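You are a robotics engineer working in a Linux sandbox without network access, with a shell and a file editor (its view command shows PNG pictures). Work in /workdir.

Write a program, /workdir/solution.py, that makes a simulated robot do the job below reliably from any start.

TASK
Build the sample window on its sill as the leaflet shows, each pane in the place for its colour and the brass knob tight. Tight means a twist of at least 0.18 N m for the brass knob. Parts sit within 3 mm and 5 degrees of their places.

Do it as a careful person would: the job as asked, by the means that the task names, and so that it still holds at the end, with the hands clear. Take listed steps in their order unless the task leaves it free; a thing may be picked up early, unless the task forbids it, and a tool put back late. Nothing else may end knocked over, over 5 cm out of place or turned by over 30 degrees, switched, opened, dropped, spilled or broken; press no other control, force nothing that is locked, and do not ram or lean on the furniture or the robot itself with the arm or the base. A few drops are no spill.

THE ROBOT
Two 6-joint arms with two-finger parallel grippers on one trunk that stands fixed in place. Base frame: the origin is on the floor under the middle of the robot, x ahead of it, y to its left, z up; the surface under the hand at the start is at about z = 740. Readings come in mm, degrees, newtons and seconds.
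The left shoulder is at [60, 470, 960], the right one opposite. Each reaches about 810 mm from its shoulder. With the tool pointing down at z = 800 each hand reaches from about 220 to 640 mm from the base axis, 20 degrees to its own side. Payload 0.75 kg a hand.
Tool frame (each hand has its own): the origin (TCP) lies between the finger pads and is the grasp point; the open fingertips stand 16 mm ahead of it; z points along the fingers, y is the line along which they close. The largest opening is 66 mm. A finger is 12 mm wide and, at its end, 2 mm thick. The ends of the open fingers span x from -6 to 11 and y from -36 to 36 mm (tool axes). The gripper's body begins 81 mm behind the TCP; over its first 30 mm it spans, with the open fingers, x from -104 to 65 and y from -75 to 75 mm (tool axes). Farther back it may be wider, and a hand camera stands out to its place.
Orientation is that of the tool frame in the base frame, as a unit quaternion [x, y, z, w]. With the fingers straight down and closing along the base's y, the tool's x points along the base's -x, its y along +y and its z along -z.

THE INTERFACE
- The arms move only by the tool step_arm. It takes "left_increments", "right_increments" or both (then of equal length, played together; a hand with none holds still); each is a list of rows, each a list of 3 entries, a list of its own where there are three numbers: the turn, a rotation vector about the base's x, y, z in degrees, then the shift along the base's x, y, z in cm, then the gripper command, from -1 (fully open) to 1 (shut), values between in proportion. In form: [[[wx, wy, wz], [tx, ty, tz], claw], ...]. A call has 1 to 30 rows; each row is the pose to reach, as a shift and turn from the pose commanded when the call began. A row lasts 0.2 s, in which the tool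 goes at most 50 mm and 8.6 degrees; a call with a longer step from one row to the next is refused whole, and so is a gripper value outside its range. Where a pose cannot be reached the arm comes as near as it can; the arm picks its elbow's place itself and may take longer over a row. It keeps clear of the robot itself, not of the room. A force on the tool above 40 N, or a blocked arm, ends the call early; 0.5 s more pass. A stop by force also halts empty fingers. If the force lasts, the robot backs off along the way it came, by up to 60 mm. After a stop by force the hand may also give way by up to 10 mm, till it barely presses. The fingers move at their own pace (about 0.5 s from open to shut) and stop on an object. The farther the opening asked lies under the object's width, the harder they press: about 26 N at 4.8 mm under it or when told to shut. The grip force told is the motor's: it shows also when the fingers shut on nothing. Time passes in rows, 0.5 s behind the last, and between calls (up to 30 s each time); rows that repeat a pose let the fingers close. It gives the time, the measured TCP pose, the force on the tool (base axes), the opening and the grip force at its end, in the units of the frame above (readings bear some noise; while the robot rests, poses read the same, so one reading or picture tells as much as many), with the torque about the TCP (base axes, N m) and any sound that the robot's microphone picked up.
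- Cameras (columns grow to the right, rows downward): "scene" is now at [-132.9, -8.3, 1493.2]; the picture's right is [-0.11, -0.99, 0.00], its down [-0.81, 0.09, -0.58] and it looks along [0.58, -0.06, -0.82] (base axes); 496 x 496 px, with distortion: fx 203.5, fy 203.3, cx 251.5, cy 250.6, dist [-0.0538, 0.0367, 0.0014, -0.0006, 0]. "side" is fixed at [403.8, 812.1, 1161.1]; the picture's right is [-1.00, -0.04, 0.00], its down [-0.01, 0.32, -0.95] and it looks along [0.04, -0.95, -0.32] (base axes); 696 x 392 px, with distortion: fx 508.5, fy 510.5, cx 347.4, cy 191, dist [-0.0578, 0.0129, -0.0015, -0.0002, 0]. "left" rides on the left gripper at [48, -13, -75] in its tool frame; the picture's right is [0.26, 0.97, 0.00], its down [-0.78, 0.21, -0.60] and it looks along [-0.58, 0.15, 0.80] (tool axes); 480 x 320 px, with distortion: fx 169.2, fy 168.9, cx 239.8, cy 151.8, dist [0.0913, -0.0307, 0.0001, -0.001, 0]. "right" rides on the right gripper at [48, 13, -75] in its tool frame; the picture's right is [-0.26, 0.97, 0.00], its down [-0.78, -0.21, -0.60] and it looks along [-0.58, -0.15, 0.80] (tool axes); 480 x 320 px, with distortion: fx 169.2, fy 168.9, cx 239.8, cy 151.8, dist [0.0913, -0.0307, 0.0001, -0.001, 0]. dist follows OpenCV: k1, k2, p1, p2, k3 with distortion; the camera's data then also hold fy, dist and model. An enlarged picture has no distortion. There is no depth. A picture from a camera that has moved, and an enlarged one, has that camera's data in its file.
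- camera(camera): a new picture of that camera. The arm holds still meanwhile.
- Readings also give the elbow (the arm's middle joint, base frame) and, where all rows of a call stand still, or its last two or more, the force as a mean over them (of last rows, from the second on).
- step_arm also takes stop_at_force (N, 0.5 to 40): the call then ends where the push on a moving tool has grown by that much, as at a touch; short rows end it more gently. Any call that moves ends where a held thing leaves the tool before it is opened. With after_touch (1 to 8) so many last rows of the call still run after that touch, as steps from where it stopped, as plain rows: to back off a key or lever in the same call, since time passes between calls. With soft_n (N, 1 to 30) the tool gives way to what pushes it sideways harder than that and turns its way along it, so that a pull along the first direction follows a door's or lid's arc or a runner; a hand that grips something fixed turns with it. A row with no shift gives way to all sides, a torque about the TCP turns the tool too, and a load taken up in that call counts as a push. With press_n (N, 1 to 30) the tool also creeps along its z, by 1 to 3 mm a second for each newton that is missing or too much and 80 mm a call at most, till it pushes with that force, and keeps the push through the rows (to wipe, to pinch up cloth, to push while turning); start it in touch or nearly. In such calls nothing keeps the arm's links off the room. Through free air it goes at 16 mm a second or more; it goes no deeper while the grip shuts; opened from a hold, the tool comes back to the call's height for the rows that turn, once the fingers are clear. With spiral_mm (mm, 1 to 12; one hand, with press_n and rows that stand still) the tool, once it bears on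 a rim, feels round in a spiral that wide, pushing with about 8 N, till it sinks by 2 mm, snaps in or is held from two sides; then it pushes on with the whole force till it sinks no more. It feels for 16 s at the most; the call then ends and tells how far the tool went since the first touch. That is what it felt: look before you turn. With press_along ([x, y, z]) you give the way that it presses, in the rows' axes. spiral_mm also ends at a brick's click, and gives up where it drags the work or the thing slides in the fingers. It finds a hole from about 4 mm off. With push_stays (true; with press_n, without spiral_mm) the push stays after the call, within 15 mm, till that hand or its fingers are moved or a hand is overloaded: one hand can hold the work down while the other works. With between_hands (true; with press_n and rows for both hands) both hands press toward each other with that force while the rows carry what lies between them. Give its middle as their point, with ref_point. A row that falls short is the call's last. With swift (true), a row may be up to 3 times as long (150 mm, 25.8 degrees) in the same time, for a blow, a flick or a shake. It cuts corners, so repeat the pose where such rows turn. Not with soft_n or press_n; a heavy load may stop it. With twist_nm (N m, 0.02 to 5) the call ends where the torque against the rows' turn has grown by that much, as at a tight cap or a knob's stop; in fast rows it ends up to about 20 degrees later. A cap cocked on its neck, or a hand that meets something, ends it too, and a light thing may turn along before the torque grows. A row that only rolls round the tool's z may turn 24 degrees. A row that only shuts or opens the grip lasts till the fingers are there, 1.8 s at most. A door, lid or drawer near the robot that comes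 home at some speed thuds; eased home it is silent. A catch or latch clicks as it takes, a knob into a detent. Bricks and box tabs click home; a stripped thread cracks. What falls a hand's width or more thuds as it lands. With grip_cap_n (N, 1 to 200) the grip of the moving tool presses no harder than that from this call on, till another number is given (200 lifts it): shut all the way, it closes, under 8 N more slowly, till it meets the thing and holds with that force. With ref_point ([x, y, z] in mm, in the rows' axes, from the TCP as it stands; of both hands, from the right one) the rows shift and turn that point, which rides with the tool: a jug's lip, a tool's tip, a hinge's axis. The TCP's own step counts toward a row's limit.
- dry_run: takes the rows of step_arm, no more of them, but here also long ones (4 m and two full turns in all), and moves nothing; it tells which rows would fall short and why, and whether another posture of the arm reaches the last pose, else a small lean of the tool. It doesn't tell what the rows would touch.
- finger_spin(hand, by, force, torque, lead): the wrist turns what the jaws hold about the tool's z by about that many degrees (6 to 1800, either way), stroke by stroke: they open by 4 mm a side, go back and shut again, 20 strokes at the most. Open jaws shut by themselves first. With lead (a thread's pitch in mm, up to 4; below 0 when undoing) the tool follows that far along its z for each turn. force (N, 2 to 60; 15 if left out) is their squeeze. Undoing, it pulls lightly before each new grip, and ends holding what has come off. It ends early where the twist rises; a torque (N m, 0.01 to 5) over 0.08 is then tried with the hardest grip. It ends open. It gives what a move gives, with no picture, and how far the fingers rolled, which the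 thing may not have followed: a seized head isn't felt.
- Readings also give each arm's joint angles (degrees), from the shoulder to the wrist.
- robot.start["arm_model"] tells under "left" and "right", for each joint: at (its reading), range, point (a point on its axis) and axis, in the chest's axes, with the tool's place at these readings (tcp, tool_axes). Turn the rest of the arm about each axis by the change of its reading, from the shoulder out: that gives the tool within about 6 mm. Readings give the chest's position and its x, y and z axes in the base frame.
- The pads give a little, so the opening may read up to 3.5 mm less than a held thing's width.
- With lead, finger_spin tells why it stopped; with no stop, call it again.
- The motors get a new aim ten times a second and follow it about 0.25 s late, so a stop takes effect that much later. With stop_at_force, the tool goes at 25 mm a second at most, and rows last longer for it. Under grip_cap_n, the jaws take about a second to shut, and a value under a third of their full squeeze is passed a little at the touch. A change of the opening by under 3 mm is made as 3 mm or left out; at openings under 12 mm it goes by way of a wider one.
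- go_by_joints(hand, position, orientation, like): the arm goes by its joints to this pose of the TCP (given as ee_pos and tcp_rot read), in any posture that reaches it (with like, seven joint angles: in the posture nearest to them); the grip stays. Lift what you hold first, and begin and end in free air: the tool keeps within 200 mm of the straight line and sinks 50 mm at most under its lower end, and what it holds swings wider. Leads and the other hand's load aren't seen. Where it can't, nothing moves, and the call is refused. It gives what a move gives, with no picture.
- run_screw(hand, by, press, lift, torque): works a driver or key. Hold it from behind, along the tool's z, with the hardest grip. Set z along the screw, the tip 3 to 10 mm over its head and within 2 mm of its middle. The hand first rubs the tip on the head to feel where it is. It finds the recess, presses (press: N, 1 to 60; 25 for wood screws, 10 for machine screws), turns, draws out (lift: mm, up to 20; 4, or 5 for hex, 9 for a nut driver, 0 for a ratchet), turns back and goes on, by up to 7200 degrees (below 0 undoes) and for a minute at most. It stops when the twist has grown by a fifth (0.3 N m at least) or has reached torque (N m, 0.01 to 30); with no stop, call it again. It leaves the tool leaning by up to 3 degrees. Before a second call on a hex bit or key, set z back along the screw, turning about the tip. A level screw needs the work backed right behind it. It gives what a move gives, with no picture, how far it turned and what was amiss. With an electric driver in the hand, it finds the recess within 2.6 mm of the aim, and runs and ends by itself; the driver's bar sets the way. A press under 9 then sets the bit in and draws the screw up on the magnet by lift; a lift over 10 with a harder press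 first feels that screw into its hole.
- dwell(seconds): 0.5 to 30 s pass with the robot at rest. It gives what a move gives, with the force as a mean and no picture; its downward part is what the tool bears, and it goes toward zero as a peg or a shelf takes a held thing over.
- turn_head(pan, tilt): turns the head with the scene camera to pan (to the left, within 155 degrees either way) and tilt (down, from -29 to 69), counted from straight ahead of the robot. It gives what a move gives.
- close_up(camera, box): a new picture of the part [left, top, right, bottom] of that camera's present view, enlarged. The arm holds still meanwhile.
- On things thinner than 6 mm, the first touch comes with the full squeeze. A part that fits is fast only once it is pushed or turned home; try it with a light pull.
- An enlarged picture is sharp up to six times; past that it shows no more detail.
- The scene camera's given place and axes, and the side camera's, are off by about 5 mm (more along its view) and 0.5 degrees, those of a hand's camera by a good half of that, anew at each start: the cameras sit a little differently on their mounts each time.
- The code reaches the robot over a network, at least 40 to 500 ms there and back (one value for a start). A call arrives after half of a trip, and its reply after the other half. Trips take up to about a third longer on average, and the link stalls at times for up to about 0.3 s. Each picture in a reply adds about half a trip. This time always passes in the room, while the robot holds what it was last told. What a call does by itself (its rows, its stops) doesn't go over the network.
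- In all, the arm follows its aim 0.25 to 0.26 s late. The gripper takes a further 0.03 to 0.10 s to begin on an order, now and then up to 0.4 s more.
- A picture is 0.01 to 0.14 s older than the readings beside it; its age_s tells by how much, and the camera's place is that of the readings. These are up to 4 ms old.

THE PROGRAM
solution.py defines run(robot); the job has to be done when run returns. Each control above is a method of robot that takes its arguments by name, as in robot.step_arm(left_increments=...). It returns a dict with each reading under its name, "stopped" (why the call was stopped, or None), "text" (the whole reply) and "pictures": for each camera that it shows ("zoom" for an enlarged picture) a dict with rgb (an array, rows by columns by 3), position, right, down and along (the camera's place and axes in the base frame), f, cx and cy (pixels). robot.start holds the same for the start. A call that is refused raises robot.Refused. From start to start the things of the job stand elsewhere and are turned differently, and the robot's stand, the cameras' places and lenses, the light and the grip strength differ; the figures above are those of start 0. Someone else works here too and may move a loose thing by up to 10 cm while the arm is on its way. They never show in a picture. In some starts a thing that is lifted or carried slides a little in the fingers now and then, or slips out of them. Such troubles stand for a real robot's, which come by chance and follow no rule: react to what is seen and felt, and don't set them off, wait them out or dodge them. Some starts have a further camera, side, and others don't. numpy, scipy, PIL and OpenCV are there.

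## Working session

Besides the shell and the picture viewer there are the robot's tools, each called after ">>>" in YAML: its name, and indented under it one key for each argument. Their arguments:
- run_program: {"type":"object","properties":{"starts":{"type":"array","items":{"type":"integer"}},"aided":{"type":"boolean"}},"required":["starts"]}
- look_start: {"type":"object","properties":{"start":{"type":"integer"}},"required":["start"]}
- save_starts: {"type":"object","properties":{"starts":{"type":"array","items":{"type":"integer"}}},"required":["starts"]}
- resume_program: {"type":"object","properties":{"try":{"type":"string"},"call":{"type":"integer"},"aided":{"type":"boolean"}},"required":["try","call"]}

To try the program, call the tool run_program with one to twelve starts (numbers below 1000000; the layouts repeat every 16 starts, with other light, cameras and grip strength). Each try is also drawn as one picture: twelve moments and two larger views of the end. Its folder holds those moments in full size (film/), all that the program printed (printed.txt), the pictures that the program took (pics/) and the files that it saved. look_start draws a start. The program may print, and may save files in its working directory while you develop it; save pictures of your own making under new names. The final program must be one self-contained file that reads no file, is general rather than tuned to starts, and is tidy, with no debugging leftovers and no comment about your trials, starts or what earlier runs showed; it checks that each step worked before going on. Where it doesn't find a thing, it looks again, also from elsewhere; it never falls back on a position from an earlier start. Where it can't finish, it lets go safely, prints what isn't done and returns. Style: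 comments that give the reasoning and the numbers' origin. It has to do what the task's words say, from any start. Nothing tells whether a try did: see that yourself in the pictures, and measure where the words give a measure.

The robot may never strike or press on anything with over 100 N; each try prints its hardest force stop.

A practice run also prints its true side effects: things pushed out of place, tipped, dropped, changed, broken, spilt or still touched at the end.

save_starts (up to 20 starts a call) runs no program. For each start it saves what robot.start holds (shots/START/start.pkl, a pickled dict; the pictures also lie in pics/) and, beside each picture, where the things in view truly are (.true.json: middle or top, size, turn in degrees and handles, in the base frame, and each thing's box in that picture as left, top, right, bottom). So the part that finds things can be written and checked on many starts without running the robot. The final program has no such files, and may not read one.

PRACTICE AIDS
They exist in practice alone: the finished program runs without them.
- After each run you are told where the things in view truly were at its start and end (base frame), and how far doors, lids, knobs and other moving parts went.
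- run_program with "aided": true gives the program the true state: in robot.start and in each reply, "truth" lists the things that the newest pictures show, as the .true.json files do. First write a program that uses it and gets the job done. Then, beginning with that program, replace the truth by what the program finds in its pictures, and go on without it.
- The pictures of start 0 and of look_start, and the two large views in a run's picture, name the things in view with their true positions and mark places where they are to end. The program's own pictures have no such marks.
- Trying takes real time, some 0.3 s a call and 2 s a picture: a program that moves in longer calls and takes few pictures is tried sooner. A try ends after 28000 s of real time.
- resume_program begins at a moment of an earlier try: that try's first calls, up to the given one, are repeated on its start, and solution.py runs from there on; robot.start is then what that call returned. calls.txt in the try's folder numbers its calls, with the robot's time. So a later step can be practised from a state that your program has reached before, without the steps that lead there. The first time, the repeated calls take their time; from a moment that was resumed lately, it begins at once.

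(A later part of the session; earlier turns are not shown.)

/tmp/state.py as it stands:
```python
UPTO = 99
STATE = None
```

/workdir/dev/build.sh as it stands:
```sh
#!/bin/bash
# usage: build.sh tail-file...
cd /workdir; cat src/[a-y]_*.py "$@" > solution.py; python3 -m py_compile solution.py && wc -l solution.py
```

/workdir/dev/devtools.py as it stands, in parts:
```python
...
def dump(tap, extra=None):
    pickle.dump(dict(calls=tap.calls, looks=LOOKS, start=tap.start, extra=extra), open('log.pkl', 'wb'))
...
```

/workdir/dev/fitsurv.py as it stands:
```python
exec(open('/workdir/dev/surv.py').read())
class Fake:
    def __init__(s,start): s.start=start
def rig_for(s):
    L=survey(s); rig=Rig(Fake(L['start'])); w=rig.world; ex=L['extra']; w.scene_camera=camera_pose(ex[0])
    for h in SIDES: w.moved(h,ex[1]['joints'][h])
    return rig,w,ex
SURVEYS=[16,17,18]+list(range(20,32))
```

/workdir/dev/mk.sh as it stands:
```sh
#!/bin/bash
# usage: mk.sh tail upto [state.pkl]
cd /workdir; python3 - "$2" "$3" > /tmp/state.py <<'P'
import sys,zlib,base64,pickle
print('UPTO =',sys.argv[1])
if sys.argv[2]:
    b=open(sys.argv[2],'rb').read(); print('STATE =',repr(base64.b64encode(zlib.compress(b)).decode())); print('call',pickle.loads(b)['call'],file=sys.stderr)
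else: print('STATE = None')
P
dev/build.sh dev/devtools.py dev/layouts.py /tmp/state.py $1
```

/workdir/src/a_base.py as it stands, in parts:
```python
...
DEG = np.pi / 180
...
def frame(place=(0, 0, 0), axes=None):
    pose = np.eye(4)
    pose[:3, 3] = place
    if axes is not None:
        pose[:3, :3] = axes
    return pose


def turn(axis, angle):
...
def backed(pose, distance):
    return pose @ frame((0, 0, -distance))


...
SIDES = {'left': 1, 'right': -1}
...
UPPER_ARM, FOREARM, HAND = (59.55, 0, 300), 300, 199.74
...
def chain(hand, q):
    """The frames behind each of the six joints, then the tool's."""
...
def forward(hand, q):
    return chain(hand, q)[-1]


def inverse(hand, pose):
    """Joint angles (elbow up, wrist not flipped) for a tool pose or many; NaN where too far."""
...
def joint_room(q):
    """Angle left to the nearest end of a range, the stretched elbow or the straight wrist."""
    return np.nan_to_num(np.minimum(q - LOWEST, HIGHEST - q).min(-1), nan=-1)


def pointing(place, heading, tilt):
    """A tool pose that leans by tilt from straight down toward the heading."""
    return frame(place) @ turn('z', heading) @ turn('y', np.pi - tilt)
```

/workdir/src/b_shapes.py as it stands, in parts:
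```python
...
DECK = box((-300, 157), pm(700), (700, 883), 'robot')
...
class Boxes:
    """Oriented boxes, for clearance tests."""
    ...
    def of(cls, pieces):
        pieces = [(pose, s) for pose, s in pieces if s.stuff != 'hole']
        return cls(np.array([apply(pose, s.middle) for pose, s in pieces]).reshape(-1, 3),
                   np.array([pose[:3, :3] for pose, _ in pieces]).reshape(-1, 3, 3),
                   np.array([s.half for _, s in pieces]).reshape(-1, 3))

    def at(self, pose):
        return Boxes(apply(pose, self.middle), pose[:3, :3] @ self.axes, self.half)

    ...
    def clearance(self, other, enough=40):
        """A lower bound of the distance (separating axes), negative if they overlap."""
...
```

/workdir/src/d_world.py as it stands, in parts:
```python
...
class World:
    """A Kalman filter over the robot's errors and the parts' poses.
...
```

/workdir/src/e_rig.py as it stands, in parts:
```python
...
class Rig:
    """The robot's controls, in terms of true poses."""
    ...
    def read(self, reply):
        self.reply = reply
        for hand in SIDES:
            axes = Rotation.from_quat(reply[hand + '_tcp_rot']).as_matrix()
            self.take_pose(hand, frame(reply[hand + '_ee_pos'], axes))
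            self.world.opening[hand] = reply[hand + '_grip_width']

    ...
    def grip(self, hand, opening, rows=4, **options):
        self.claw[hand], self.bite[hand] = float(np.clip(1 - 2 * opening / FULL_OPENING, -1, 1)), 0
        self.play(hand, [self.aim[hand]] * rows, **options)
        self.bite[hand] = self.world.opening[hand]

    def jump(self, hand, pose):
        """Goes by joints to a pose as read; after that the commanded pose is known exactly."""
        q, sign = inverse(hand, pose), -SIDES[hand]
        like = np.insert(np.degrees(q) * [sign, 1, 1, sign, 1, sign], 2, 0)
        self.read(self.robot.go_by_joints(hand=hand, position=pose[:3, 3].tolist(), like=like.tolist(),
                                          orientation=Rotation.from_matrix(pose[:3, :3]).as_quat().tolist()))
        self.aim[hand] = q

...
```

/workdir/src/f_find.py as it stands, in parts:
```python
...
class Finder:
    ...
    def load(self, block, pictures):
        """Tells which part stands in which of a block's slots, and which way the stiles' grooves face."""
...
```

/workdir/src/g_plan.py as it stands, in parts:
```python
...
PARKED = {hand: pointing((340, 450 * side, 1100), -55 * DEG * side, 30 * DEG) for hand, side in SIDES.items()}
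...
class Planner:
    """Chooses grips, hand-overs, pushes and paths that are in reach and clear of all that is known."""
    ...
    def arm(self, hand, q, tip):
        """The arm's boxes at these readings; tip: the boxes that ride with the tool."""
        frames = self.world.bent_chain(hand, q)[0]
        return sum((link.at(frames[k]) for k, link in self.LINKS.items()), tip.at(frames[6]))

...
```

>>> run_program:
  starts: [32,33,34,35]
  aided: true

```text
start 32: the program ran to its end; ended at 999 s after 747 calls; force stops 0; side effects: none; picture: runs/025_start32/film.png
truly, at the start (base frame, mm): window stile middle [646.0, 276.0, 837.0], turned -80.0 degrees; window mullion middle [577.0, 264.0, 845.0], turned -80.0 degrees; window stile middle [508.0, 252.0, 837.0], turned 100.0 degrees; frosted pane middle [563.0, -293.0, 781.0], turned -88.0 degrees; bronze pane middle [463.0, -296.0, 781.0], turned -88.0 degrees; tinted pane middle [613.0, -291.0, 781.0], turned -88.0 degrees; solar pane middle [513.0, -294.0, 781.0], turned -88.0 degrees; glazing bar middle [359.0, 83.0, 748.0], turned -92.0 degrees; glazing bar middle [336.0, -92.0, 748.0], turned -134.0 degrees; head rail middle [427.0, -16.0, 749.0], turned -96.0 degrees; brass knob middle [412.0, 176.0, 752.0], turned 57.0 degrees; pane block middle [538.0, -294.0, 750.0], turned -88.0 degrees; window sill middle [525.0, -10.0, 755.0], turned -90.0 degrees
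truly, at the end (base frame, mm): window stile middle [525.0, 114.0, 840.0], turned -90.0 degrees; window mullion middle [525.0, -10.0, 847.0], turned -90.0 degrees; window stile middle [525.0, -134.0, 839.0], turned 90.0 degrees; frosted pane middle [525.0, 52.0, 802.0], turned -90.0 degrees; bronze pane middle [525.0, -73.0, 802.0], turned -90.0 degrees; tinted pane middle [525.0, 53.0, 884.0], turned -89.0 degrees; solar pane middle [525.0, -72.0, 884.0], turned -90.0 degrees; glazing bar middle [525.0, 52.0, 843.0], turned -90.0 degrees; glazing bar middle [525.0, -72.0, 843.0], turned 90.0 degrees; head rail middle [427.0, -16.0, 749.0], turned -96.0 degrees; brass knob middle [412.0, 176.0, 752.0], turned 57.0 degrees; window sill middle [525.0, -10.0, 755.0], turned -90.0 degrees; pane block middle [539.0, -294.0, 750.0], turned -87.0 degrees; post block middle [577.0, 264.0, 754.0], turned -80.0 degrees; leaflet middle [827.0, -95.0, 873.0], turned -99.0 degrees

start 33: the program ran to its end; ended at 199 s after 64 calls; force stops 0; side effects: none; picture: runs/025_start33/film.png
truly, at the start (base frame, mm): window stile middle [489.0, 216.0, 837.0], turned -96.0 degrees; window mullion middle [419.0, 223.0, 845.0], turned -96.0 degrees; window stile middle [350.0, 230.0, 837.0], turned 84.0 degrees; frosted pane middle [554.0, -334.0, 781.0], turned -90.0 degrees; bronze pane middle [454.0, -334.0, 781.0], turned -90.0 degrees; tinted pane middle [604.0, -333.0, 781.0], turned -90.0 degrees; solar pane middle [504.0, -334.0, 781.0], turned -90.0 degrees; glazing bar middle [340.0, 367.0, 748.0], turned -174.0 degrees; glazing bar middle [294.0, -259.0, 748.0], turned 122.0 degrees; head rail middle [381.0, -78.0, 749.0], turned -86.0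 degrees; brass knob middle [287.0, 2.0, 752.0], turned 103.0 degrees; post block middle [419.0, 223.0, 754.0], turned -96.0 degrees; window sill middle [475.0, -60.0, 755.0], turned -90.0 degrees; pane block middle [529.0, -334.0, 750.0], turned -90.0 degrees
truly, at the end (base frame, mm): window stile middle [489.0, 216.0, 837.0], turned -96.0 degrees; window mullion middle [419.0, 223.0, 845.0], turned -96.0 degrees; window stile middle [350.0, 230.0, 837.0], turned 84.0 degrees; frosted pane middle [554.0, -334.0, 781.0], turned -90.0 degrees; bronze pane middle [454.0, -334.0, 781.0], turned -90.0 degrees; tinted pane middle [604.0, -333.0, 781.0], turned -90.0 degrees; solar pane middle [504.0, -334.0, 781.0], turned -90.0 degrees; glazing bar middle [340.0, 367.0, 748.0], turned -174.0 degrees; glazing bar middle [294.0, -259.0, 748.0], turned 122.0 degrees; head rail middle [381.0, -78.0, 749.0], turned -86.0 degrees; brass knob middle [287.0, 2.0, 752.0], turned 103.0 degrees; window sill middle [475.0, -60.0, 755.0], turned -90.0 degrees; pane block middle [529.0, -334.0, 750.0], turned -90.0 degrees; post block middle [419.0, 223.0, 754.0], turned -96.0 degrees; leaflet middle [763.0, 43.0, 873.0], turned -84.0 degrees

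start 34: the program ran to its end; ended at 884 s after 498 calls; force stops 0; side effects: win bar1 on the floor; picture: runs/025_start34/film.png
truly, at the start (base frame, mm): window stile middle [546.0, 335.0, 837.0], turned -97.0 degrees; window mullion middle [476.0, 344.0, 845.0], turned -97.0 degrees; window stile middle [407.0, 353.0, 837.0], turned 83.0 degrees; frosted pane middle [468.0, -258.0, 781.0], turned -93.0 degrees; bronze pane middle [368.0, -252.0, 781.0], turned -93.0 degrees; tinted pane middle [518.0, -261.0, 781.0], turned -93.0 degrees; solar pane middle [418.0, -255.0, 781.0], turned -93.0 degrees; glazing bar middle [248.0, 105.0, 748.0], turned 88.0 degrees; glazing bar middle [247.0, -49.0, 748.0], turned 95.0 degrees; head rail middle [339.0, 7.0, 749.0], turned -84.0 degrees; brass knob middle [307.0, 211.0, 752.0], turned -129.0 degrees; post block middle [476.0, 344.0, 754.0], turned -97.0 degrees; window sill middle [475.0, 40.0, 755.0], turned -90.0 degrees; pane block middle [443.0, -257.0, 750.0], turned -93.0 degrees; leaflet middle [711.0, 24.0, 873.0], turned -95.0 degrees
truly, at the end (base frame, mm): window stile middle [475.0, 164.0, 839.0], turned -90.0 degrees; window mullion middle [475.0, 40.0, 847.0], turned -90.0 degrees; window stile middle [475.0, -84.0, 839.0], turned 90.0 degrees; frosted pane middle [475.0, 103.0, 802.0], turned -90.0 degrees; bronze pane middle [475.0, -22.0, 802.0], turned 90.0 degrees; tinted pane middle [518.0, -261.0, 781.0], turned -93.0 degrees; solar pane middle [418.0, -255.0, 781.0], turned -93.0 degrees; glazing bar middle [475.0, 102.0, 843.0], turned -90.0 degrees; glazing bar middle [260.0, -44.0, 36.0], turned 33.0 degrees; head rail middle [339.0, 7.0, 749.0],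 turned -84.0 degrees; brass knob middle [307.0, 211.0, 752.0], turned -129.0 degrees; post block middle [476.0, 344.0, 754.0], turned -97.0 degrees; spirit level middle [690.0, -530.0, 766.0], turned -2.0 degrees; pane block middle [443.0, -257.0, 750.0], turned -93.0 degrees

start 35: the program ran to its end; ended at 1093 s after 855 calls; force stops 0; side effects: win tinted is still touched; picture: runs/025_start35/film.png
truly, at the start (base frame, mm): window stile middle [644.0, 289.0, 837.0], turned -60.0 degrees; window mullion middle [583.0, 254.0, 845.0], turned -60.0 degrees; window stile middle [523.0, 219.0, 837.0], turned 120.0 degrees; frosted pane middle [533.0, -392.0, 781.0], turned -66.0 degrees; bronze pane middle [442.0, -434.0, 781.0], turned -66.0 degrees; tinted pane middle [579.0, -372.0, 781.0], turned -66.0 degrees; solar pane middle [488.0, -413.0, 781.0], turned -66.0 degrees; glazing bar middle [299.0, -149.0, 748.0], turned -97.0 degrees; glazing bar middle [365.0, -93.0, 748.0], turned -94.0 degrees; head rail middle [418.0, -72.0, 749.0], turned -90.0 degrees; brass knob middle [400.0, -264.0, 752.0], turned -63.0 degrees; window sill middle [525.0, -60.0, 755.0], turned -90.0 degrees; pane block middle [511.0, -403.0, 750.0], turned -66.0 degrees; post block middle [583.0, 254.0, 754.0], turned -60.0 degrees
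truly, at the end (base frame, mm): window stile middle [525.0, 64.0, 839.0], turned -90.0 degrees; window mullion middle [525.0, -60.0, 848.0], turned -90.0 degrees; window stile middle [525.0, -184.0, 839.0], turned 90.0 degrees; frosted pane middle [525.0, 2.0, 802.0], turned 90.0 degrees; bronze pane middle [525.0, -123.0, 802.0], turned -90.0 degrees; tinted pane middle [522.0, -4.0, 980.0], turned 90.0 degrees; solar pane middle [525.0, -121.0, 884.0], turned -90.0 degrees; glazing bar middle [525.0, -123.0, 843.0], turned -90.0 degrees; glazing bar middle [525.0, 2.0, 843.0], turned -90.0 degrees; head rail middle [418.0, -72.0, 749.0], turned -90.0 degrees; brass knob middle [400.0, -264.0, 752.0], turned -63.0 degrees; window sill middle [525.0, -60.0, 755.0], turned -90.0 degrees; leaflet middle [777.0, -63.0, 873.0], turned -89.0 degrees; post block middle [583.0, 253.0, 754.0], turned -60.0 degrees
```

```bash
cd /workdir && for s in 32 33 34 35; do echo "=========== $s"; grep -v '^$' runs/025_start$s/printed.txt | grep -v '^  look\|swoop\|seen' | cut -c1-220 | tail -n 32; done
```

```text
=========== 32
rail R w28 at(20,4) tilt 40 az 83 camdn seat cost 3.2
   search rail 4.5 0.23
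SETBACK the rail is not where it was
   search rail 4.7 0.34
   search knob 4.9 0.27
rail R w28 at(20,4) tilt 40 az 83 camdn seat cost 3.2
   search rail 4.6 0.23
SETBACK the rail is not where it was
   search rail 4.7 0.34
   search knob 5.0 0.27
rail R w28 at(20,4) tilt 40 az 83 camdn seat cost 3.2
   search rail 4.5 0.24
   search rail 3.5 0.21
SETBACK the rail is not where it was
   search rail 4.7 0.34
   search knob 4.9 0.27
rail R w28 at(20,4) tilt 40 az 83 camdn seat cost 3.2
   search rail 4.7 0.24
   search rail 3.6 0.2
SETBACK the rail is not where it was
   search rail 4.7 0.34
   search knob 4.9 0.27
rail R w28 at(20,4) tilt 40 az 83 camdn seat cost 3.2
   search rail 4.6 0.24
SETBACK the rail is not where it was
Traceback (most recent call last):
  File "solution.py", line 2023, in run
    job.at = k; save_state(job, tap, '%02d' % k); job.attempt(*step)
                                                  ~~~~~~~~~~~^^^^^^^
  File "solution.py", line 1898, in attempt
    raise Setback(reason)
<run_path>.Setback: the rail is not where it was
=========== 33
   search knob 5.1 0.26
fetch rail R w28 at(0,4) tilt 0 az -59 cam [ 290. -140.]
   search rail 5.6 0.34
SETBACK the rail is not where it was
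   search rail 4.9 0.34
   search first bar 4.1 0.27
   search second bar 4.2 0.25
   search knob 5.2 0.26
fetch rail R w28 at(0,4) tilt 0 az -70 cam [ 290. -140.]
   search rail 5.7 0.34
SETBACK the rail is not where it was
   search rail 4.9 0.34
   search first bar 4.1 0.27
   search second bar 4.2 0.25
   search knob 5.2 0.26
fetch rail R w28 at(0,4) tilt 0 az -73 cam [ 290. -140.]
   search rail 5.6 0.34
SETBACK the rail is not where it was
   search rail 4.9 0.34
   search first bar 4.1 0.27
   search second bar 4.2 0.26
   search knob 5.1 0.26
fetch rail R w28 at(0,4) tilt 0 az -74 cam [ 290. -140.]
   search rail 5.7 0.34
SETBACK the rail is not where it was
Traceback (most recent call last):
  File "solution.py", line 2023, in run
    job.at = k; save_state(job, tap, '%02d' % k); job.attempt(*step)
                                                  ~~~~~~~~~~~^^^^^^^
  File "solution.py", line 1898, in attempt
    raise Setback(reason)
<run_path>.Setback: the rail is not where it was
=========== 34
   search second bar 4.2 0.33
   dropped second bar
   search knob 4.9 0.26
   search second bar 4.3 0.33
   dropped second bar
   search second bar 4.2 0.3
second bar R w20 at(0,8) tilt 20 az 175 camup seat cost 2.8
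   search second bar 0.0 0
SETBACK the second bar is not where it was
   search rail 4.9 0.34
   search knob 4.9 0.26
   search second bar 4.0 0.33
   dropped second bar
   search second bar 4.2 0.3
second bar R w20 at(0,8) tilt 20 az 172 camup seat cost 2.8
   search second bar 0.0 0
SETBACK the second bar is not where it was
   search rail 4.9 0.34
   search knob 4.9 0.26
   search second bar 4.4 0.33
   dropped second bar
   search second bar 4.2 0.3
second bar R w20 at(0,8) tilt 20 az 170 camup seat cost 2.8
   search second bar 0.0 0
SETBACK the second bar is not where it was
Traceback (most recent call last):
  File "solution.py", line 2023, in run
    job.at = k; save_state(job, tap, '%02d' % k); job.attempt(*step)
                                                  ~~~~~~~~~~~^^^^^^^
  File "solution.py", line 1898, in attempt
    raise Setback(reason)
<run_path>.Setback: the second bar is not where it was
=========== 35
   search rail 4.4 0.34
   search knob 4.9 0.27
second bar R w20 at(2,8) tilt 30 az 53 camdn rest cost 4.2
   laid [ 0.5  -0.08  0.41  0.1  -0.07 -0.03]
second bar R w20 at(0,8) tilt 10 az -90 camup seat cost 1.2
   search second bar 4.5 0.25
   search second bar 3.9 0.23
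   width 19.1 24.2 off [-0.29 -0.05 -0.43  0.14 -0.07 -0.25]
   q [ 34.43  46.48  38.12   7.15  88.68 121.92] fall 10.5
   let go at [4.81 5.11]
   left [ 0.97 -0.45  1.13  0.15 -0.22 -0.06] 0.8228884038739053 
== 14 (call 774, 998 s)
green R w5 at(0,28) tilt 30 az 115 camup seat cost 0.8
   width 3.9 23.9 off [-0.35  0.08  0.11  0.   -0.02  0.25]
   q [ 28.03  34.44  56.36  26.32  74.17 112.45] fall 0.0
   let go at [-0.96 -0.91]
   left [-0.51 -0.36  0.8   0.28  0.38 -0.11] 0.59099200782121 
== 15 (call 834, 1058 s)
blue R w5 at(-21,28) tilt 40 az -65 camdn seat cost 4.1
   width 3.9 24.0 off [-0.21  0.99 -1.03 -0.26  0.27  0.04]
SETBACK the blue cannot be seated as it is held
SETBACK the right arm cannot reach there
SETBACK the right arm cannot reach there
SETBACK the right arm cannot reach there
SETBACK the right arm cannot reach there
Traceback (most recent call last):
  File "solution.py", line 2023, in run
    job.at = k; save_state(job, tap, '%02d' % k); job.attempt(*step)
                                                  ~~~~~~~~~~~^^^^^^^
  File "solution.py", line 1898, in attempt
    raise Setback(reason)
<run_path>.Setback: the right arm cannot reach there
```

```bash
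cd /workdir && grep -v '^$' runs/025_start33/printed.txt | cut -c1-260 | head -n 45; echo; grep -v '^$' runs/025_start34/printed.txt | grep -v 'swoop' | cut -c1-200 | awk '/== 13/,0' | head -70
```

```text
   search leaflet 4.2 0.49
   search level 3.2 0.25
   search leaflet 4.0 0.49
  look 0 (#10) 0.1s s s s s leaflet 179 0.94
   search level 3.2 0.25
  look 1 (#10) 0.1s s s s s level 155 0.54
   search sill 5.9 0.35
   search post block 3.4 0.27
   search pane block 4.3 0.29
   search rail 4.8 0.34
   search first bar 6.3 0.32
   search second bar 6.3 0.32
   search knob 5.0 0.26
   search sill 5.9 0.35
  look 2 (#10) 0.1s s s s sill 282 0.79
   search pane block 4.3 0.29
  look 3 (#10) 0.2s s s s blue 40 0.65, bronze 37 0.65, frosted 37 0.67, green 36 0.70, pane block 108 0.76, sill 283 0.79
   search post block 3.5 0.27
  look 4 (#10) 0.4s s s s blue 40 0.64, bronze 37 0.64, far stile 99 0.83, frosted 37 0.67, green 36 0.71, mullion 154 0.55, near stile 139 0.59, pane block 108 0.77, post block 145 0.87, sill 291 0.78
   groove [13.94 -0.78]
   groove [-1.92  1.64]
   search rail 5.0 0.34
  look 5 (#10) 0.5s s s s blue 38 0.64, bronze 37 0.64, far stile 101 0.88, frosted 37 0.67, green 36 0.73, mullion 158 0.62, near stile 90 0.87, pane block 108 0.76, post block 144 0.88, rail 196 0.91, sill 303 0.82
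   search first bar 4.2 0.25
   search second bar 4.1 0.26
  look 6 (#10) 0.3s s s s blue 38 0.65, bronze 37 0.64, far stile 101 0.88, frosted 37 0.67, green 36 0.73, mullion 158 0.62, near stile 90 0.88, pane block 108 0.76, post block 143 0.89, rail 196 0.91, second bar 74 0.79, sill 310 0.82
   search first bar 3.6 0.27
  look 7 (#10) 0.2s s s s blue 38 0.65, bronze 37 0.64, far stile 101 0.88, first bar 55 0.83, frosted 37 0.67, green 36 0.73, mullion 158 0.62, near stile 90 0.88, pane block 108 0.76, post block 143 0.89, rail 196 0.91, second bar 74 0.79, sill 293 0.82
   search knob 5.2 0.26
  look 8 (#10) 0.2s s s s blue 38 0.65, bronze 37 0.64, far stile 101 0.88, first bar 54 0.89, frosted 37 0.67, green 36 0.73, knob 23 0.65, mullion 160 0.62, near stile 90 0.88, pane block 108 0.76, post block 142 0.89, rail 196 0.91, second bar 74 0.79, sill
  look 9 (#12) 0.2s l r blue 8 0.96, bronze 10 0.92, far stile 25 0.74, frosted 9 0.96, green 6 0.92, knob 8 0.38, left 37 0.80, mullion 33 0.63, near stile 33 0.83, pane block 42 0.63, post block 39 0.67, rail 33 0.88, right 38 0.95, second bar 17 0.73, sill 
== 00 (call 12, 8 s)
== 01 (call 12, 8 s)
fetch rail R w28 at(0,4) tilt 0 az -51 cam [ 290. -140.]
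  look 10 (#17) 0.3s s r r far stile 23 0.83, first bar 19 0.76, knob 23 0.65, mullion 18 0.88, near stile 19 0.86, pane block 18 0.53, post block 38 0.92, rail 366 0.91, right 83 0.83, second bar 24 0.79, sill 369 0.67
   search rail 5.4 0.33
  look 11 (#17) 0.5s s r far stile 23 0.84, first bar 19 0.77, knob 23 0.66, mullion 18 0.88, near stile 19 0.86, pane block 18 0.52, post block 36 0.92, rail 243 0.74, right 32 0.82, second bar 24 0.79, sill 349 0.71
SETBACK the rail is not where it was
  look 12 (#22) 0.1s s s s blue 39 0.60, bronze 37 0.65, far stile 102 0.90, first bar 55 0.86, frosted 38 0.64, green 36 0.75, knob 23 0.67, mullion 162 0.60, near stile 89 0.85, pane block 110 0.77, post block 140 0.89, rail 179 0.59, second bar 74 0.82, sil
   search rail 4.9 0.34
  look 13 (#22) 0.3s s s s blue 38 0.62, bronze 37 0.65, far stile 101 0.90, first bar 55 0.86, frosted 37 0.64, green 36 0.74, knob 23 0.67, mullion 163 0.60, near stile 89 0.85, pane block 108 0.76, post block 138 0.89, rail 199 0.90, second bar 74 0.81, sil
   search first bar 4.0 0.27
   search second bar 4.2 0.26
   search knob 5.1 0.26
fetch rail R w28 at(0,4) tilt 0 az -59 cam [ 290. -140.]

== 13 (call 411, 662 s)
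second bar R w20 at(0,8) tilt 20 az 95 camup seat cost 3.1
  look 98 (#419) 0.2s s r r pane block 2 0.78, rail 133 0.91, right 82 0.90, second bar 272 0.89
   search second bar 3.9 0.3
  look 99 (#423) 0.1s s r r rail 125 0.90, right 110 0.87, second bar 296 0.88
   search second bar 3.2 0.28
   #424 step_arm None ["right hand out of reach, approached as far as the arm can: row 2 (row 2: the arm would meet the robot's body; short by 5.0 mm and 0.0 degrees)"]
   #425 step_arm None ["right hand out of reach, approached as far as the arm can: row 2 (row 2: the arm would meet the robot's body; short by 6.0 mm and 0.0 degrees)"]
   #426 step_arm None ["right hand out of reach, approached as far as the arm can: row 2 (row 2: the arm would meet the robot's body; short by 6.0 mm and 0.0 degrees)"]
   #427 step_arm None ["right hand out of reach, approached as far as the arm can: row 2 (row 2: the arm would meet the robot's body; short by 6.0 mm and 0.0 degrees)"]
   #428 step_arm None ["right hand out of reach, approached as far as the arm can: row 2 (row 2: the arm would meet the robot's body; short by 6.0 mm and 0.0 degrees)"]
   #429 step_arm None ["right hand out of reach, approached as far as the arm can: row 2 (row 2: the arm would meet the robot's body; short by 7.0 mm and 0.0 degrees)"]
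   #430 step_arm None ["right hand out of reach, approached as far as the arm can: row 2 (row 2: the arm would meet the robot's body; short by 7.0 mm and 0.0 degrees)"]
   #431 step_arm None ["right hand out of reach, approached as far as the arm can: row 2 (row 2: the arm would meet the robot's body; short by 6.0 mm and 0.0 degrees)"]
   width 0.0 18.8 off [  2.23   1.33 -13.24   0.04   0.29   0.11]
SETBACK the second bar is not between the fingers
  look 100 (#439) 0.1s s s s blue 59 0.58, bronze 26 0.58, far stile 51 0.80, first bar 55 0.92, green 59 0.55, knob 48 0.58, mullion 46 0.78, near stile 83 0.85, pane block 240 0.57, post block 80 0.
   search rail 4.9 0.34
   search second bar 4.0 0.3
   search knob 4.9 0.26
second bar R w20 at(0,8) tilt 20 az 95 camup seat cost 3.1
  look 101 (#445) 0.2s s r r rail 133 0.91, right 64 0.86, second bar 276 0.90
   search second bar 4.1 0.3
  look 102 (#450) 0.1s s r r rail 128 0.88, right 102 0.82, second bar 262 0.90
   search second bar 3.5 0.28
   #451 step_arm None ["right hand out of reach, approached as far as the arm can: row 3 (row 3: the arm would meet the robot's body; short by 6.0 mm and 0.0 degrees)"]
   #452 step_arm None ["right hand out of reach, approached as far as the arm can: row 3 (row 3: the arm would meet the robot's body; short by 6.0 mm and 0.0 degrees)"]
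   #453 step_arm None ["right hand out of reach, approached as far as the arm can: row 3 (row 3: the arm would meet the robot's body; short by 7.0 mm and 0.0 degrees)"]
   #454 step_arm None ["right hand out of reach, approached as far as the arm can: row 3 (row 3: the arm would meet the robot's body; short by 6.0 mm and 0.0 degrees)"]
   #455 step_arm None ["right hand out of reach, approached as far as the arm can: row 3 (row 3: the arm would meet the robot's body; short by 6.0 mm and 1.0 degrees)"]
   #456 step_arm None ["right hand out of reach, approached as far as the arm can: row 3 (row 3: the arm would meet the robot's body; short by 6.0 mm and 1.0 degrees)"]
   #457 step_arm None ["right hand out of reach, approached as far as the arm can: row 3 (row 3: the arm would meet the robot's body; short by 7.0 mm and 1.0 degrees)"]
   #458 step_arm None ["right hand out of reach, approached as far as the arm can: row 3 (row 3: the arm would meet the robot's body; short by 5.0 mm and 1.0 degrees)"]
   width 5.6 22.8 off [-14.83 -18.16 -14.17   4.82  -3.74   5.22]
SETBACK the second bar is not between the fingers
   #461 step_arm None ['heard: thud']
  look 103 (#466) 0.1s s s s blue 59 0.58, bronze 26 0.61, far stile 51 0.80, first bar 55 0.92, green 59 0.55, knob 48 0.56, mullion 46 0.77, near stile 83 0.85, pane block 239 0.58, post block 80 0.
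   search rail 4.9 0.34
   search second bar 4.2 0.33
  look 104 (#466) 0.2s s s s blue 59 0.58, bronze 26 0.61, far stile 51 0.80, first bar 55 0.92, green 59 0.54, knob 48 0.56, mullion 46 0.77, near stile 83 0.85, pane block 239 0.59, post block 80 0.
   dropped second bar
   search knob 4.9 0.26
   search second bar 4.3 0.33
  look 105 (#466) 0.2s s s s blue 59 0.58, bronze 26 0.61, far stile 51 0.80, first bar 55 0.92, green 59 0.54, knob 48 0.57, mullion 46 0.77, near stile 83 0.85, pane block 239 0.59, post block 80 0.
   dropped second bar
  look 106 (#468) 0.1s l blue 1 0.96, green 4 0.95, knob 17 0.31, left 32 0.94, near stile 14 0.64, pane block 19 0.74, post block 47 0.54, rail 29 0.91, sill 38 0.66
   search second bar 4.2 0.3
  look 107 (#468) 0.0s l blue 1 0.96, green 4 0.95, knob 17 0.26, left 32 0.94, near stile 14 0.66, pane block 19 0.75, post block 47 0.57, rail 29 0.91, second bar 6 0.49, sill 38 0.64
second bar R w20 at(0,8) tilt 20 az 175 camup seat cost 2.8
  look 108 (#473) 0.2s s r right 35 0.95, second bar 131 0.30
  look 109 (#473) 0.1s s r right 35 0.95, second bar 130 0.24
   search second bar 0.0 0
SETBACK the second bar is not where it was
  look 110 (#478) 0.1s s s s blue 59 0.59, bronze 26 0.64, far stile 51 0.79, first bar 55 0.92, green 59 0.56, knob 48 0.59, mullion 46 0.76, near stile 83 0.85, pane block 239 0.60, post block 79 0.
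   search rail 4.9 0.34
   search knob 4.9 0.26
   search second bar 4.0 0.33
  look 111 (#478) 0.2s s s s blue 59 0.59, bronze 26 0.64, far stile 51 0.79, first bar 55 0.92, green 59 0.56, knob 48 0.59, mullion 46 0.76, near stile 83 0.85, pane block 239 0.60, post block 79 0.
   dropped second bar
  look 112 (#480) 0.1s l blue 1 0.96, green 4 0.95, knob 17 0.30, left 32 0.94, near stile 12 0.79, pane block 19 0.77, post block 48 0.56, rail 29 0.92, sill 39 0.63
   search second bar 4.2 0.3
  look 113 (#480) 0.0s l blue 1 0.96, green 4 0.95, knob 17 0.31, left 32 0.94, near stile 12 0.74, pane block 19 0.75, post block 48 0.57, rail 29 0.92, second bar 6 0.56, sill 39 0.67
second bar R w20 at(0,8) tilt 20 az 172 camup seat cost 2.8
  look 114 (#485) 0.1s s r right 35 0.96, second bar 108 0.26
  look 115 (#485) 0.1s s r right 35 0.96, second bar 109 0.26
   search second bar 0.0 0
SETBACK the second bar is not where it was
  look 116 (#490) 0.1s s s s blue 59 0.60, bronze 26 0.64, far stile 51 0.79, first bar 55 0.93, green 59 0.57, knob 48 0.59, mullion 46 0.75, near stile 83 0.85, pane block 239 0.59, post block 78 0.
   search rail 4.9 0.34
   search knob 4.9 0.26
```

```bash
cd /workdir && cat dev/lib.py dev/looks.py dev/findtest.py; cat > /tmp/q.py <<'E'
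exec(open('/workdir/dev/lib.py').read())
import pickle
L=pickle.load(open('runs/025_start34/log.pkl','rb'))
for n in (423,424,425,431,451,452,453,458):
    k,a,r=L['calls'][n-1]
    if k!='step_arm': continue
    T=frame(r['right_ee_pos'],Rotation.from_quat(r['right_tcp_rot']).as_matrix())
    q=inverse('right',T)
    P=Planner(World())
    deck=Boxes.of([(np.eye(4),DECK)])
    print(n,T[:3,3],T[:3,0],T[:3,2],q/DEG,'body',P.BODY['right'].at(T).clearance(deck,100),'fore',P.LINKS[2].at(chain('right',q)[2]).clearance(deck,100), 'wrist', backed(T,HAND)[:3,3])
print(L['calls'][423][2]['text'])
print(L['calls'][423][1])
E
python3 /tmp/q.py
```

```text
import glob,sys
exec(''.join(open(f).read() for f in sorted(glob.glob('/workdir/src/[a-y]_*.py'))+['/workdir/dev/devtools.py']))
from PIL import Image
def grid(ims,cols,out):
    H=max(i.shape[0] for i in ims); W=max(i.shape[1] for i in ims)
    ims=[np.pad(i,((0,H-i.shape[0]),(0,W-i.shape[1]),(0,0))) for i in ims]; ims+=[ims[0]*0]*(-len(ims)%cols)
    Image.fromarray(np.vstack([np.hstack(ims[i:i+cols]) for i in range(0,len(ims),cols)])).save(out)
import sys,cv2,numpy as np
d=sys.argv[1]; ims=[cv2.imread('%s/look%03d.jpg'%(d,int(i))) for i in sys.argv[2:]]
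W=max(i.shape[1] for i in ims)
cv2.imwrite('/tmp/a.png',np.vstack([np.pad(i,((0,2),(0,W-i.shape[1]),(0,0))) for i in ims]))
exec(open('/workdir/dev/fitsurv.py').read())
import io,contextlib
for s in map(int,sys.argv[1:]):
    rig,w,ex=rig_for(s); F=Finder(w); pics=ex[1:4]; t=time.time(); whole=dict(ex[1],rgb=cv2.undistort(ex[0]['rgb'],np.array([[ex[0]['f'],0,ex[0]['cx']],[0,ex[0]['fy'],ex[0]['cy']],[0,0,1]]),np.array(ex[0]['dist'])),f=ex[0]['f'],cx=ex[0]['cx'],cy=ex[0]['cy']); F.table([whole]+pics); T=layout_poses(s); buf=io.StringIO()
    with contextlib.redirect_stdout(buf): F.find(OBSTACLES,[whole]+pics); F.find(('sill','post block','pane block','rail',*BARS,'knob'),pics)
    out=w.absorb(pics); last={}
    for l in buf.getvalue().split('\n'):
        if 'search' in l: last[l[10:15]]=l.split()[-2]
    print(s,'%.0fs'%(time.time()-t),np.r_[w.table.corners.min(0)[:2]-LAY[s%16][0],w.table.corners.max(0)[:2]-LAY[s%16][0]].astype(int),' '.join('%s %s'%kv for kv in last.items()),[l[10:] for l in buf.getvalue().split('\n') if 'groove' in l or 'dropped' in l],'MISSING' if len(w.carrier)<len(PARTS) else '',set(PARTS)-set(w.carrier) or '')
    fix=T['sill']@inv(w.pose('sill')) if 'sill' in w.carrier else np.eye(4)
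    for n in w.carrier:
        P=fix@w.pose(n)
        if n in T:
            d=min((gap(T[m]@f,P) for m in (BARS if n in BARS else STILES if n in STILES else [n]) for f in ((np.eye(4),) if n in STILES or n=='sill' or n in LOADS else (np.eye(4),turn('z',np.pi)))),key=lambda d:norm(d/spread(1,1)))
            if norm(d[:3])>7 or abs(d[5])>4*DEG and n!='knob': print('  OFF',n,d/spread(1,1),out.get(n))
    cv2.imwrite('/tmp/find%d.png'%s,np.hstack([overlay(w,p) for p in pics])[...,::-1])
424 [246.  -54.6 773.6] [-0.15  0.93  0.34] [ 0.    0.35 -0.94] [ 61.86  29.69 110.38  23.49  23.63 123.05] body 9.337560848704982 fore 66.24948413069026 wrist [ 245.31 -123.56  961.06]
425 [246.5 -53.4 773.7] [-0.15  0.93  0.34] [ 0.    0.35 -0.94] [ 61.89  29.81 110.15  23.4   23.62 123.16] body 9.712261197150298 fore 66.51563150209728 wrist [ 245.55 -122.63  961.05]
431 [246.7 -52.2 773.9] [-0.15  0.93  0.34] [ 0.    0.35 -0.94] [ 61.89  29.9  109.96  23.67  23.64 122.78] body 9.935154171106603 fore 66.87868862268874 wrist [ 245.89 -121.95  961.06]
451 [243.2 -56.8 774.6] [-0.15  0.93  0.34] [ 0.    0.34 -0.94] [ 62.12  29.18 111.07  23.13  23.5  123.67] body 6.516863261074292 fore 63.836858151783815 wrist [ 242.41 -125.19  962.26]
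452 [241.8 -56.2 774.2] [-0.15  0.93  0.34] [ 0.    0.34 -0.94] [ 62.37  29.25 110.98  22.7   23.57 124.15] body 5.097438389947968 fore 62.43532087395619 wrist [ 241.07 -124.06  962.06]
453 [241.3 -56.1 774.1] [-0.15  0.93  0.34] [ 0.    0.34 -0.94] [ 62.37  29.28 110.94  22.94  23.7  123.96] body 4.868761388889482 fore 62.45827427687982 wrist [ 241.13 -123.92  961.97]
458 [230.6 -67.2 772.4] [-0.07  0.95  0.3 ] [-0.07  0.29 -0.95] [ 61.89  29.12 110.98  24.17  28.72 126.9 ] body 0.5193756333914621 fore 65.66700338964156 wrist [ 243.96 -125.58  962.95]
clock: 698.5
left_ee_pos: [338.2, 441.4, 1109.1]
left_tcp_rot: [0.437, 0.852, -0.134, 0.256]
left_contact_force: [-1.4, -1.7, 0.4]
left_moment: [0.02, -0.05, 0.07]
left_grip_width: 28.2
left_gripper_force: 0.1
left_joint angles: [-16.1, -25.7, 0.0, 112.0, 31.8, 82.7, -71.5]
left_elbow: [-13.1, 449.1, 1256.0]
right_ee_pos: [246.0, -54.6, 773.6]
right_tcp_rot: [0.642, 0.746, 0.134, -0.113]
right_contact_force: [-4.4, -10.1, 5.9]
right_moment: [-0.21, 0.15, 0.17]
right_grip_width: 36.0
right_gripper_force: 0.0
right_joint angles: [61.8, 29.7, 0.0, 110.4, 23.6, 23.6, 122.9]
right_elbow: [155.0, -293.1, 1191.1]
right hand out of reach, approached as far as the arm can: row 2 (row 2: the arm would meet the robot's body; short by 5.0 mm and 0.0 degrees)
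right joints allow a turn about the tool's z of: [50.0, -300.0]
chest position: [-0.1, 0.1, 960.1]
chest axes: [[1.0, 0.0, 0.0], [0.0, 1.0, 0.0], [0.0, 0.0, 1.0]]
head pan, tilt: [-0.1, 48.0]
{'right_increments': [[[-0.5708969069037043, 0.3844373032346639, -0.03149188519003893], [-0.09426041389113778, 0.26192166453385257, -1.3668460183317734], -0.09090909090909083], [[-0.5185194909984174, 0.31696170940711743, -0.009608448549977468], [-0.12006743714802326, 0.42170332182304693, -1.828324553336222], -0.09090909090909083], [[-0.4666555892363709, 0.24924691703299157, 0.012018592514023905], [-0.14577264705006598, 0.5812815916575005, -2.2898768161370753], -0.09090909090909083], [[-0.4153165207130305, 0.18129557609459873, 0.033392160240360555], [-0.17137752923298138, 0.7406514893585368, -2.751502972726257], -0.09090909090909083], [[-0.4153165207130305, 0.18129557609459873, 0.033392160240360555], [-0.17137752923298138, 0.7406514893585368, -2.751502972726257], -0.09090909090909083], [[-0.4153165207130305, 0.18129557609459873, 0.033392160240360555], [-0.17137752923298138, 0.7406514893585368, -2.751502972726257], -0.09090909090909083], [[0.09654132843347794, -0.09666658233534377, 0.02036066579482063], [-0.03979262094507021, 0.7273760182100958, -1.9415885760002651], -0.09090909090909083]]}
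```

View /workdir/runs/025_start34/film.png

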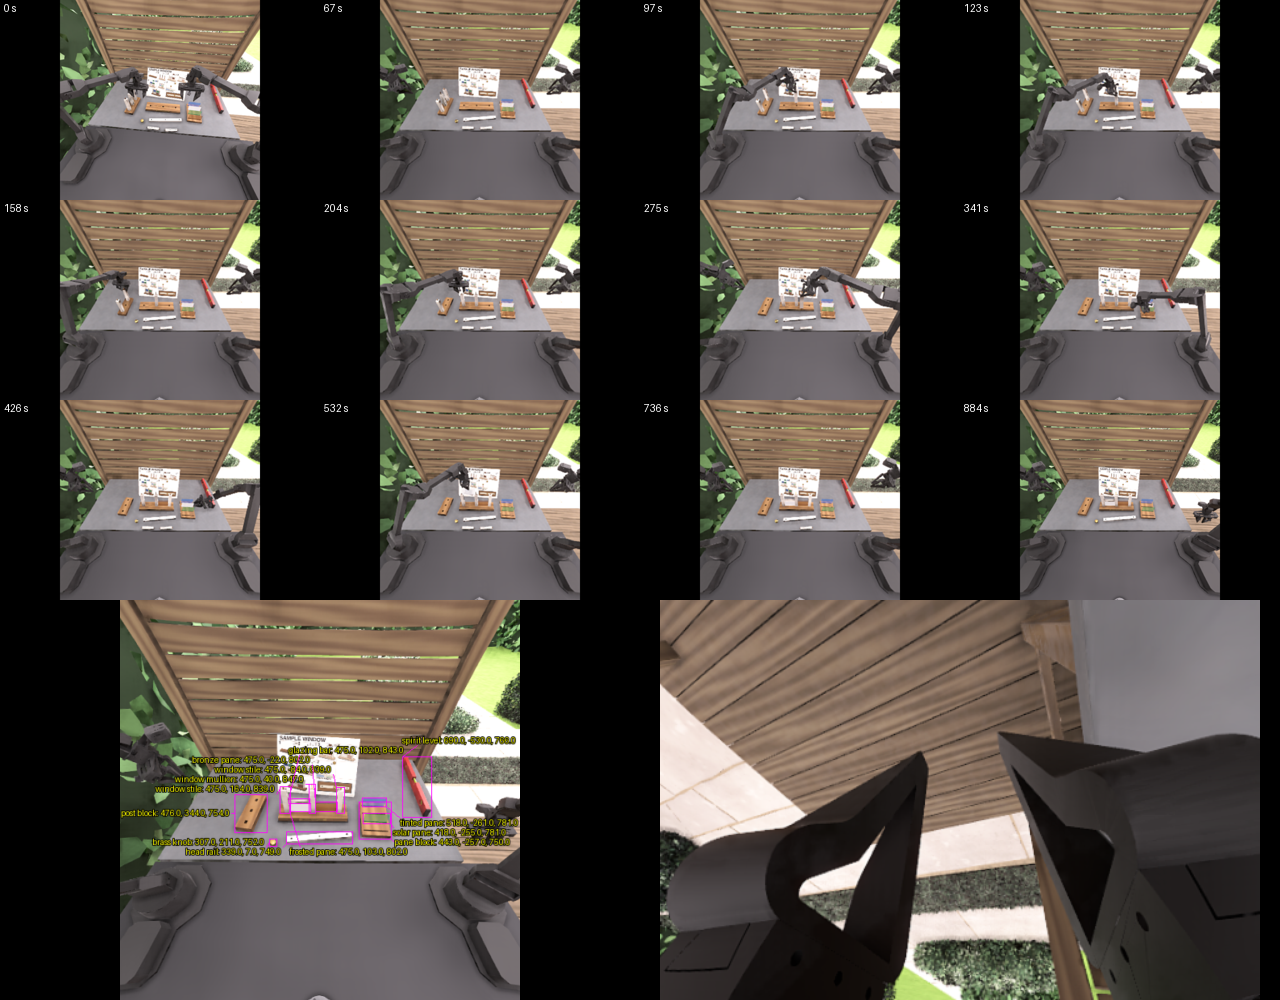

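```bash
cd /workdir && grep -h ' pass \| rest \|^fetch\|^pull\|SHIFTED\|MISSED\|HUNG\|left \[' runs/025_start3[245]/printed.txt | cut -c1-150; cat > dev/t_d.py <<'E'

import re
def run(robot):
    rig = Rig(robot); w = rig.world; P = Planner(w); deck = Boxes.of([(np.eye(4), DECK)]); rng = np.random.default_rng(1)
    for hand in SIDES: rig.jump(hand, PARKED[hand])
    rig.grip('right', 36); out = []
    for hand in ['right'] * 250 + ['left'] * 100:
        while True:
            T = pointing((rng.uniform(200, 330), rng.uniform(-450, 250) * -SIDES[hand], rng.uniform(745, 950)), rng.uniform(-np.pi, np.pi), rng.uniform(0, 70) * DEG) @ turn('z', rng.uniform(-np.pi, np.pi))
            A = frame((60, 0, 30)) @ T
            if min(joint_room(inverse(hand, X)) for X in (T, A)) < 8 * DEG: continue
            c = [P.arm(hand, inverse(hand, X), P.hand(hand, 36)).clearance(deck, 100) for X in (A, T)]
            if c[0] > 35 and c[1] < 0: break
        start = forward(hand, rig.aim[hand]); rows = []
        for X in (frame((40, 0, 60)) @ A, A, T):
            rows.append([Rotation.from_matrix(X[:3, :3] @ start[:3, :3].T).as_rotvec(degrees=True).tolist(), ((X - start)[:3, 3] / 10).tolist(), rig.claw[hand]])
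        try: r = robot.dry_run(**{hand + '_increments': rows})
        except robot.Refused as e: print(e); continue
        out.append((hand, A, T, r['text']))
        if len(out) < 6: print(r['text'])
    pickle.dump(out, open('probe.pkl', 'wb'))
E
dev/mk.sh dev/t_d.py 0
```

```text
   left [ 0.06  0.49 -0.03  0.15  0.    0.27] 0.774769348869896 
   SHIFTED near stile 0.5144724639901949 0.9303483431847037 [-0.13  0.75 -0.43 -0.26  0.13  0.61]
   left [ 0.43  0.35 -0.15  0.02 -0.09 -0.2 ] 0.935700170913924 
far stile L w26 at(0,35) tilt 60 az 10 camup pass cost 3.2
   left [-0.08 -0.15  0.14 -0.17  0.05  0.25] 0.8603506509064801 
   SHIFTED bronze 0.35242386680999493 0.6268966864416292 [ 0.62  0.92 -0.01 -0.3   0.48 -0.14]
   left [-0.18 -0.22 -1.31  0.12 -0.06 -0.12] 0.6649293810462028 
frosted R w5 at(42,0) tilt 20 az 91 camup pass cost 10.3
   SHIFTED frosted 0.4617669582574385 0.6718054503925779 [ 0.1   0.47 -0.32 -0.45 -0.09  0.35]
   left [ 0.1   0.01 -0.74 -0.02  0.17  0.07] 0.6609467126101408 
   MISSED
   left [ 0.12  0.43  0.83  0.09 -0.1   0.11] 0.8594762135390585 
   left [-0.38  0.08  0.71 -0.28  0.16 -0.28] 0.8564573337864788 
   left [-0.48  0.01  0.48  0.08 -0.08  0.14] 0.6765684317075695 
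blue R w5 at(42,0) tilt 21 az 91 camup pass cost 5.1
   left [ 0.58 -0.22  0.31 -0.07  0.28  0.51] 0.6265222125226751 
   left [-0.01 -0.65 -0.02 -0.44 -0.06 -0.42] 0.865007240629654 
   left [ 0.1  -0.02  0.15 -0.12  0.1   0.06] 0.9011972318361632 
far stile L w24 at(0,60) tilt 50 az -98 camup pass cost 3.1
   left [ 0.05 -0.25 -0.37  0.22  0.05  0.14] 0.8747740071612539 
   left [-0.2  -0.34 -1.46  0.3   0.05 -0.03] 0.6864889322684661 
frosted R w5 at(42,0) tilt 50 az 87 camup pass cost 6.1
   left [ 0.88  0.13 -0.79  0.01  0.16 -0.07] 0.6998196125129281 
   left [ 0.08  0.19  0.54 -0.37  0.28 -0.06] 0.8556742878244603 
fetch rail R w28 at(0,4) tilt 10 az 90 camup [ 290. -300.]
fetch rail R w28 at(0,4) tilt 10 az 90 camup [ 290. -300.]
fetch rail R w28 at(0,4) tilt 10 az 90 camup [ 290. -300.]
fetch rail R w28 at(0,4) tilt 10 az 90 camup [ 290. -300.]
mullion L w24 at(0,60) tilt 50 az -60 camup pass cost 3.6
mullion L w24 at(0,60) tilt 50 az -60 camup pass cost 3.6
   SHIFTED mullion 0.24959108076140246 0.6657038025836414 [-1.56  6.48  0.12  0.92  0.98 -1.77]
   SHIFTED mullion 0.25532797551128084 0.5022032095216074 [ 3.94  0.08 -0.53 -0.01  0.65  0.39]
   left [-0.32  0.03  0.2  -0.11  0.17  0.06] 0.8037832087303087 
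   SHIFTED far stile 0.4634500861922959 0.8140397348202212 [-0.4   5.39  1.46 -0.75  0.59  0.32]
   left [ 0.32 -0.11  0.95 -0.37  0.04 -0.19] 0.7204718525462417 
near stile L w26 at(0,35) tilt 60 az 30 camup pass cost 3.0
   SHIFTED near stile 0.29609482270234266 0.9092760564514625 [-1.19 -0.17 -1.81  0.61 -1.14  0.28]
   left [-0.21  0.02  0.21  0.07  0.04  0.22] 0.8569686791850651 
   MISSED
   left [ 0.28 -0.09 -0.74 -0.04  0.12  0.25] 0.6145177696468261 
   MISSED
   SHIFTED frosted 0.4409125018717292 0.5792298055971917 [-3.34  0.57  3.5   0.25  5.35 -0.43]
   MISSED
   left [-0.   -0.03  0.04  0.29  0.07  0.07] 0.7567074138262362 
   MISSED
   MISSED
   left [ 0.72  0.07  1.02  0.12  0.18 -0.09] 0.9323433007233952 
   SHIFTED second bar 0.5619996107663533 0.7770195069401955 [ 0.48 -0.2  -1.65  0.05 -8.41 -0.74]
   MISSED
second bar R w20 at(2,8) tilt 30 az 53 camdn rest cost 4.2
   left [ 0.97 -0.45  1.13  0.15 -0.22 -0.06] 0.8228884038739053 
   left [-0.51 -0.36  0.8   0.28  0.38 -0.11] 0.59099200782121 
2032 solution.py
```

>>> run_program:
  starts: [34]

```text
start 34: the program ran to its end; ended at 121 s after 353 calls; force stops 0; side effects: none; picture: runs/026_start34/film.png
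truly, at the start (base frame, mm): window stile middle [546.0, 335.0, 837.0], turned -97.0 degrees; window mullion middle [476.0, 344.0, 845.0], turned -97.0 degrees; window stile middle [407.0, 353.0, 837.0], turned 83.0 degrees; frosted pane middle [468.0, -258.0, 781.0], turned -93.0 degrees; bronze pane middle [368.0, -252.0, 781.0], turned -93.0 degrees; tinted pane middle [518.0, -261.0, 781.0], turned -93.0 degrees; solar pane middle [418.0, -255.0, 781.0], turned -93.0 degrees; glazing bar middle [248.0, 105.0, 748.0], turned 88.0 degrees; glazing bar middle [247.0, -49.0, 748.0], turned 95.0 degrees; head rail middle [339.0, 7.0, 749.0], turned -84.0 degrees; brass knob middle [307.0, 211.0, 752.0], turned -129.0 degrees; post block middle [476.0, 344.0, 754.0], turned -97.0 degrees; window sill middle [475.0, 40.0, 755.0], turned -90.0 degrees; pane block middle [443.0, -257.0, 750.0], turned -93.0 degrees; leaflet middle [711.0, 24.0, 873.0], turned -95.0 degrees
truly, at the end (base frame, mm): window stile middle [546.0, 335.0, 837.0], turned -97.0 degrees; window mullion middle [476.0, 344.0, 845.0], turned -97.0 degrees; window stile middle [407.0, 353.0, 837.0], turned 83.0 degrees; frosted pane middle [468.0, -258.0, 781.0], turned -93.0 degrees; bronze pane middle [368.0, -252.0, 781.0], turned -93.0 degrees; tinted pane middle [518.0, -261.0, 781.0], turned -93.0 degrees; solar pane middle [418.0, -255.0, 781.0], turned -93.0 degrees; glazing bar middle [248.0, 105.0, 748.0], turned 88.0 degrees; glazing bar middle [247.0, -49.0, 748.0], turned 95.0 degrees; head rail middle [339.0, 7.0, 749.0], turned -84.0 degrees; brass knob middle [307.0, 211.0, 752.0], turned -129.0 degrees; post block middle [476.0, 344.0, 754.0], turned -97.0 degrees; pane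 block middle [443.0, -257.0, 750.0], turned -93.0 degrees
every row is in reach
every row is in reach
right hand would fall short: row 3 (row 3: the arm would meet the robot's body; short by 31.0 mm and 0.0 degrees; no clear posture reaches the last pose from here; it does with the tool turned by [-2.0, 15.0, -2.0] degrees about the base axes)
every row is in reach
right hand would fall short: row 3 (row 3: the arm would meet the robot's body; short by 23.0 mm and 0.0 degrees; no clear posture reaches the last pose from here; it does with the tool turned by [-11.0, 10.0, -2.0] degrees about the base axes)
```

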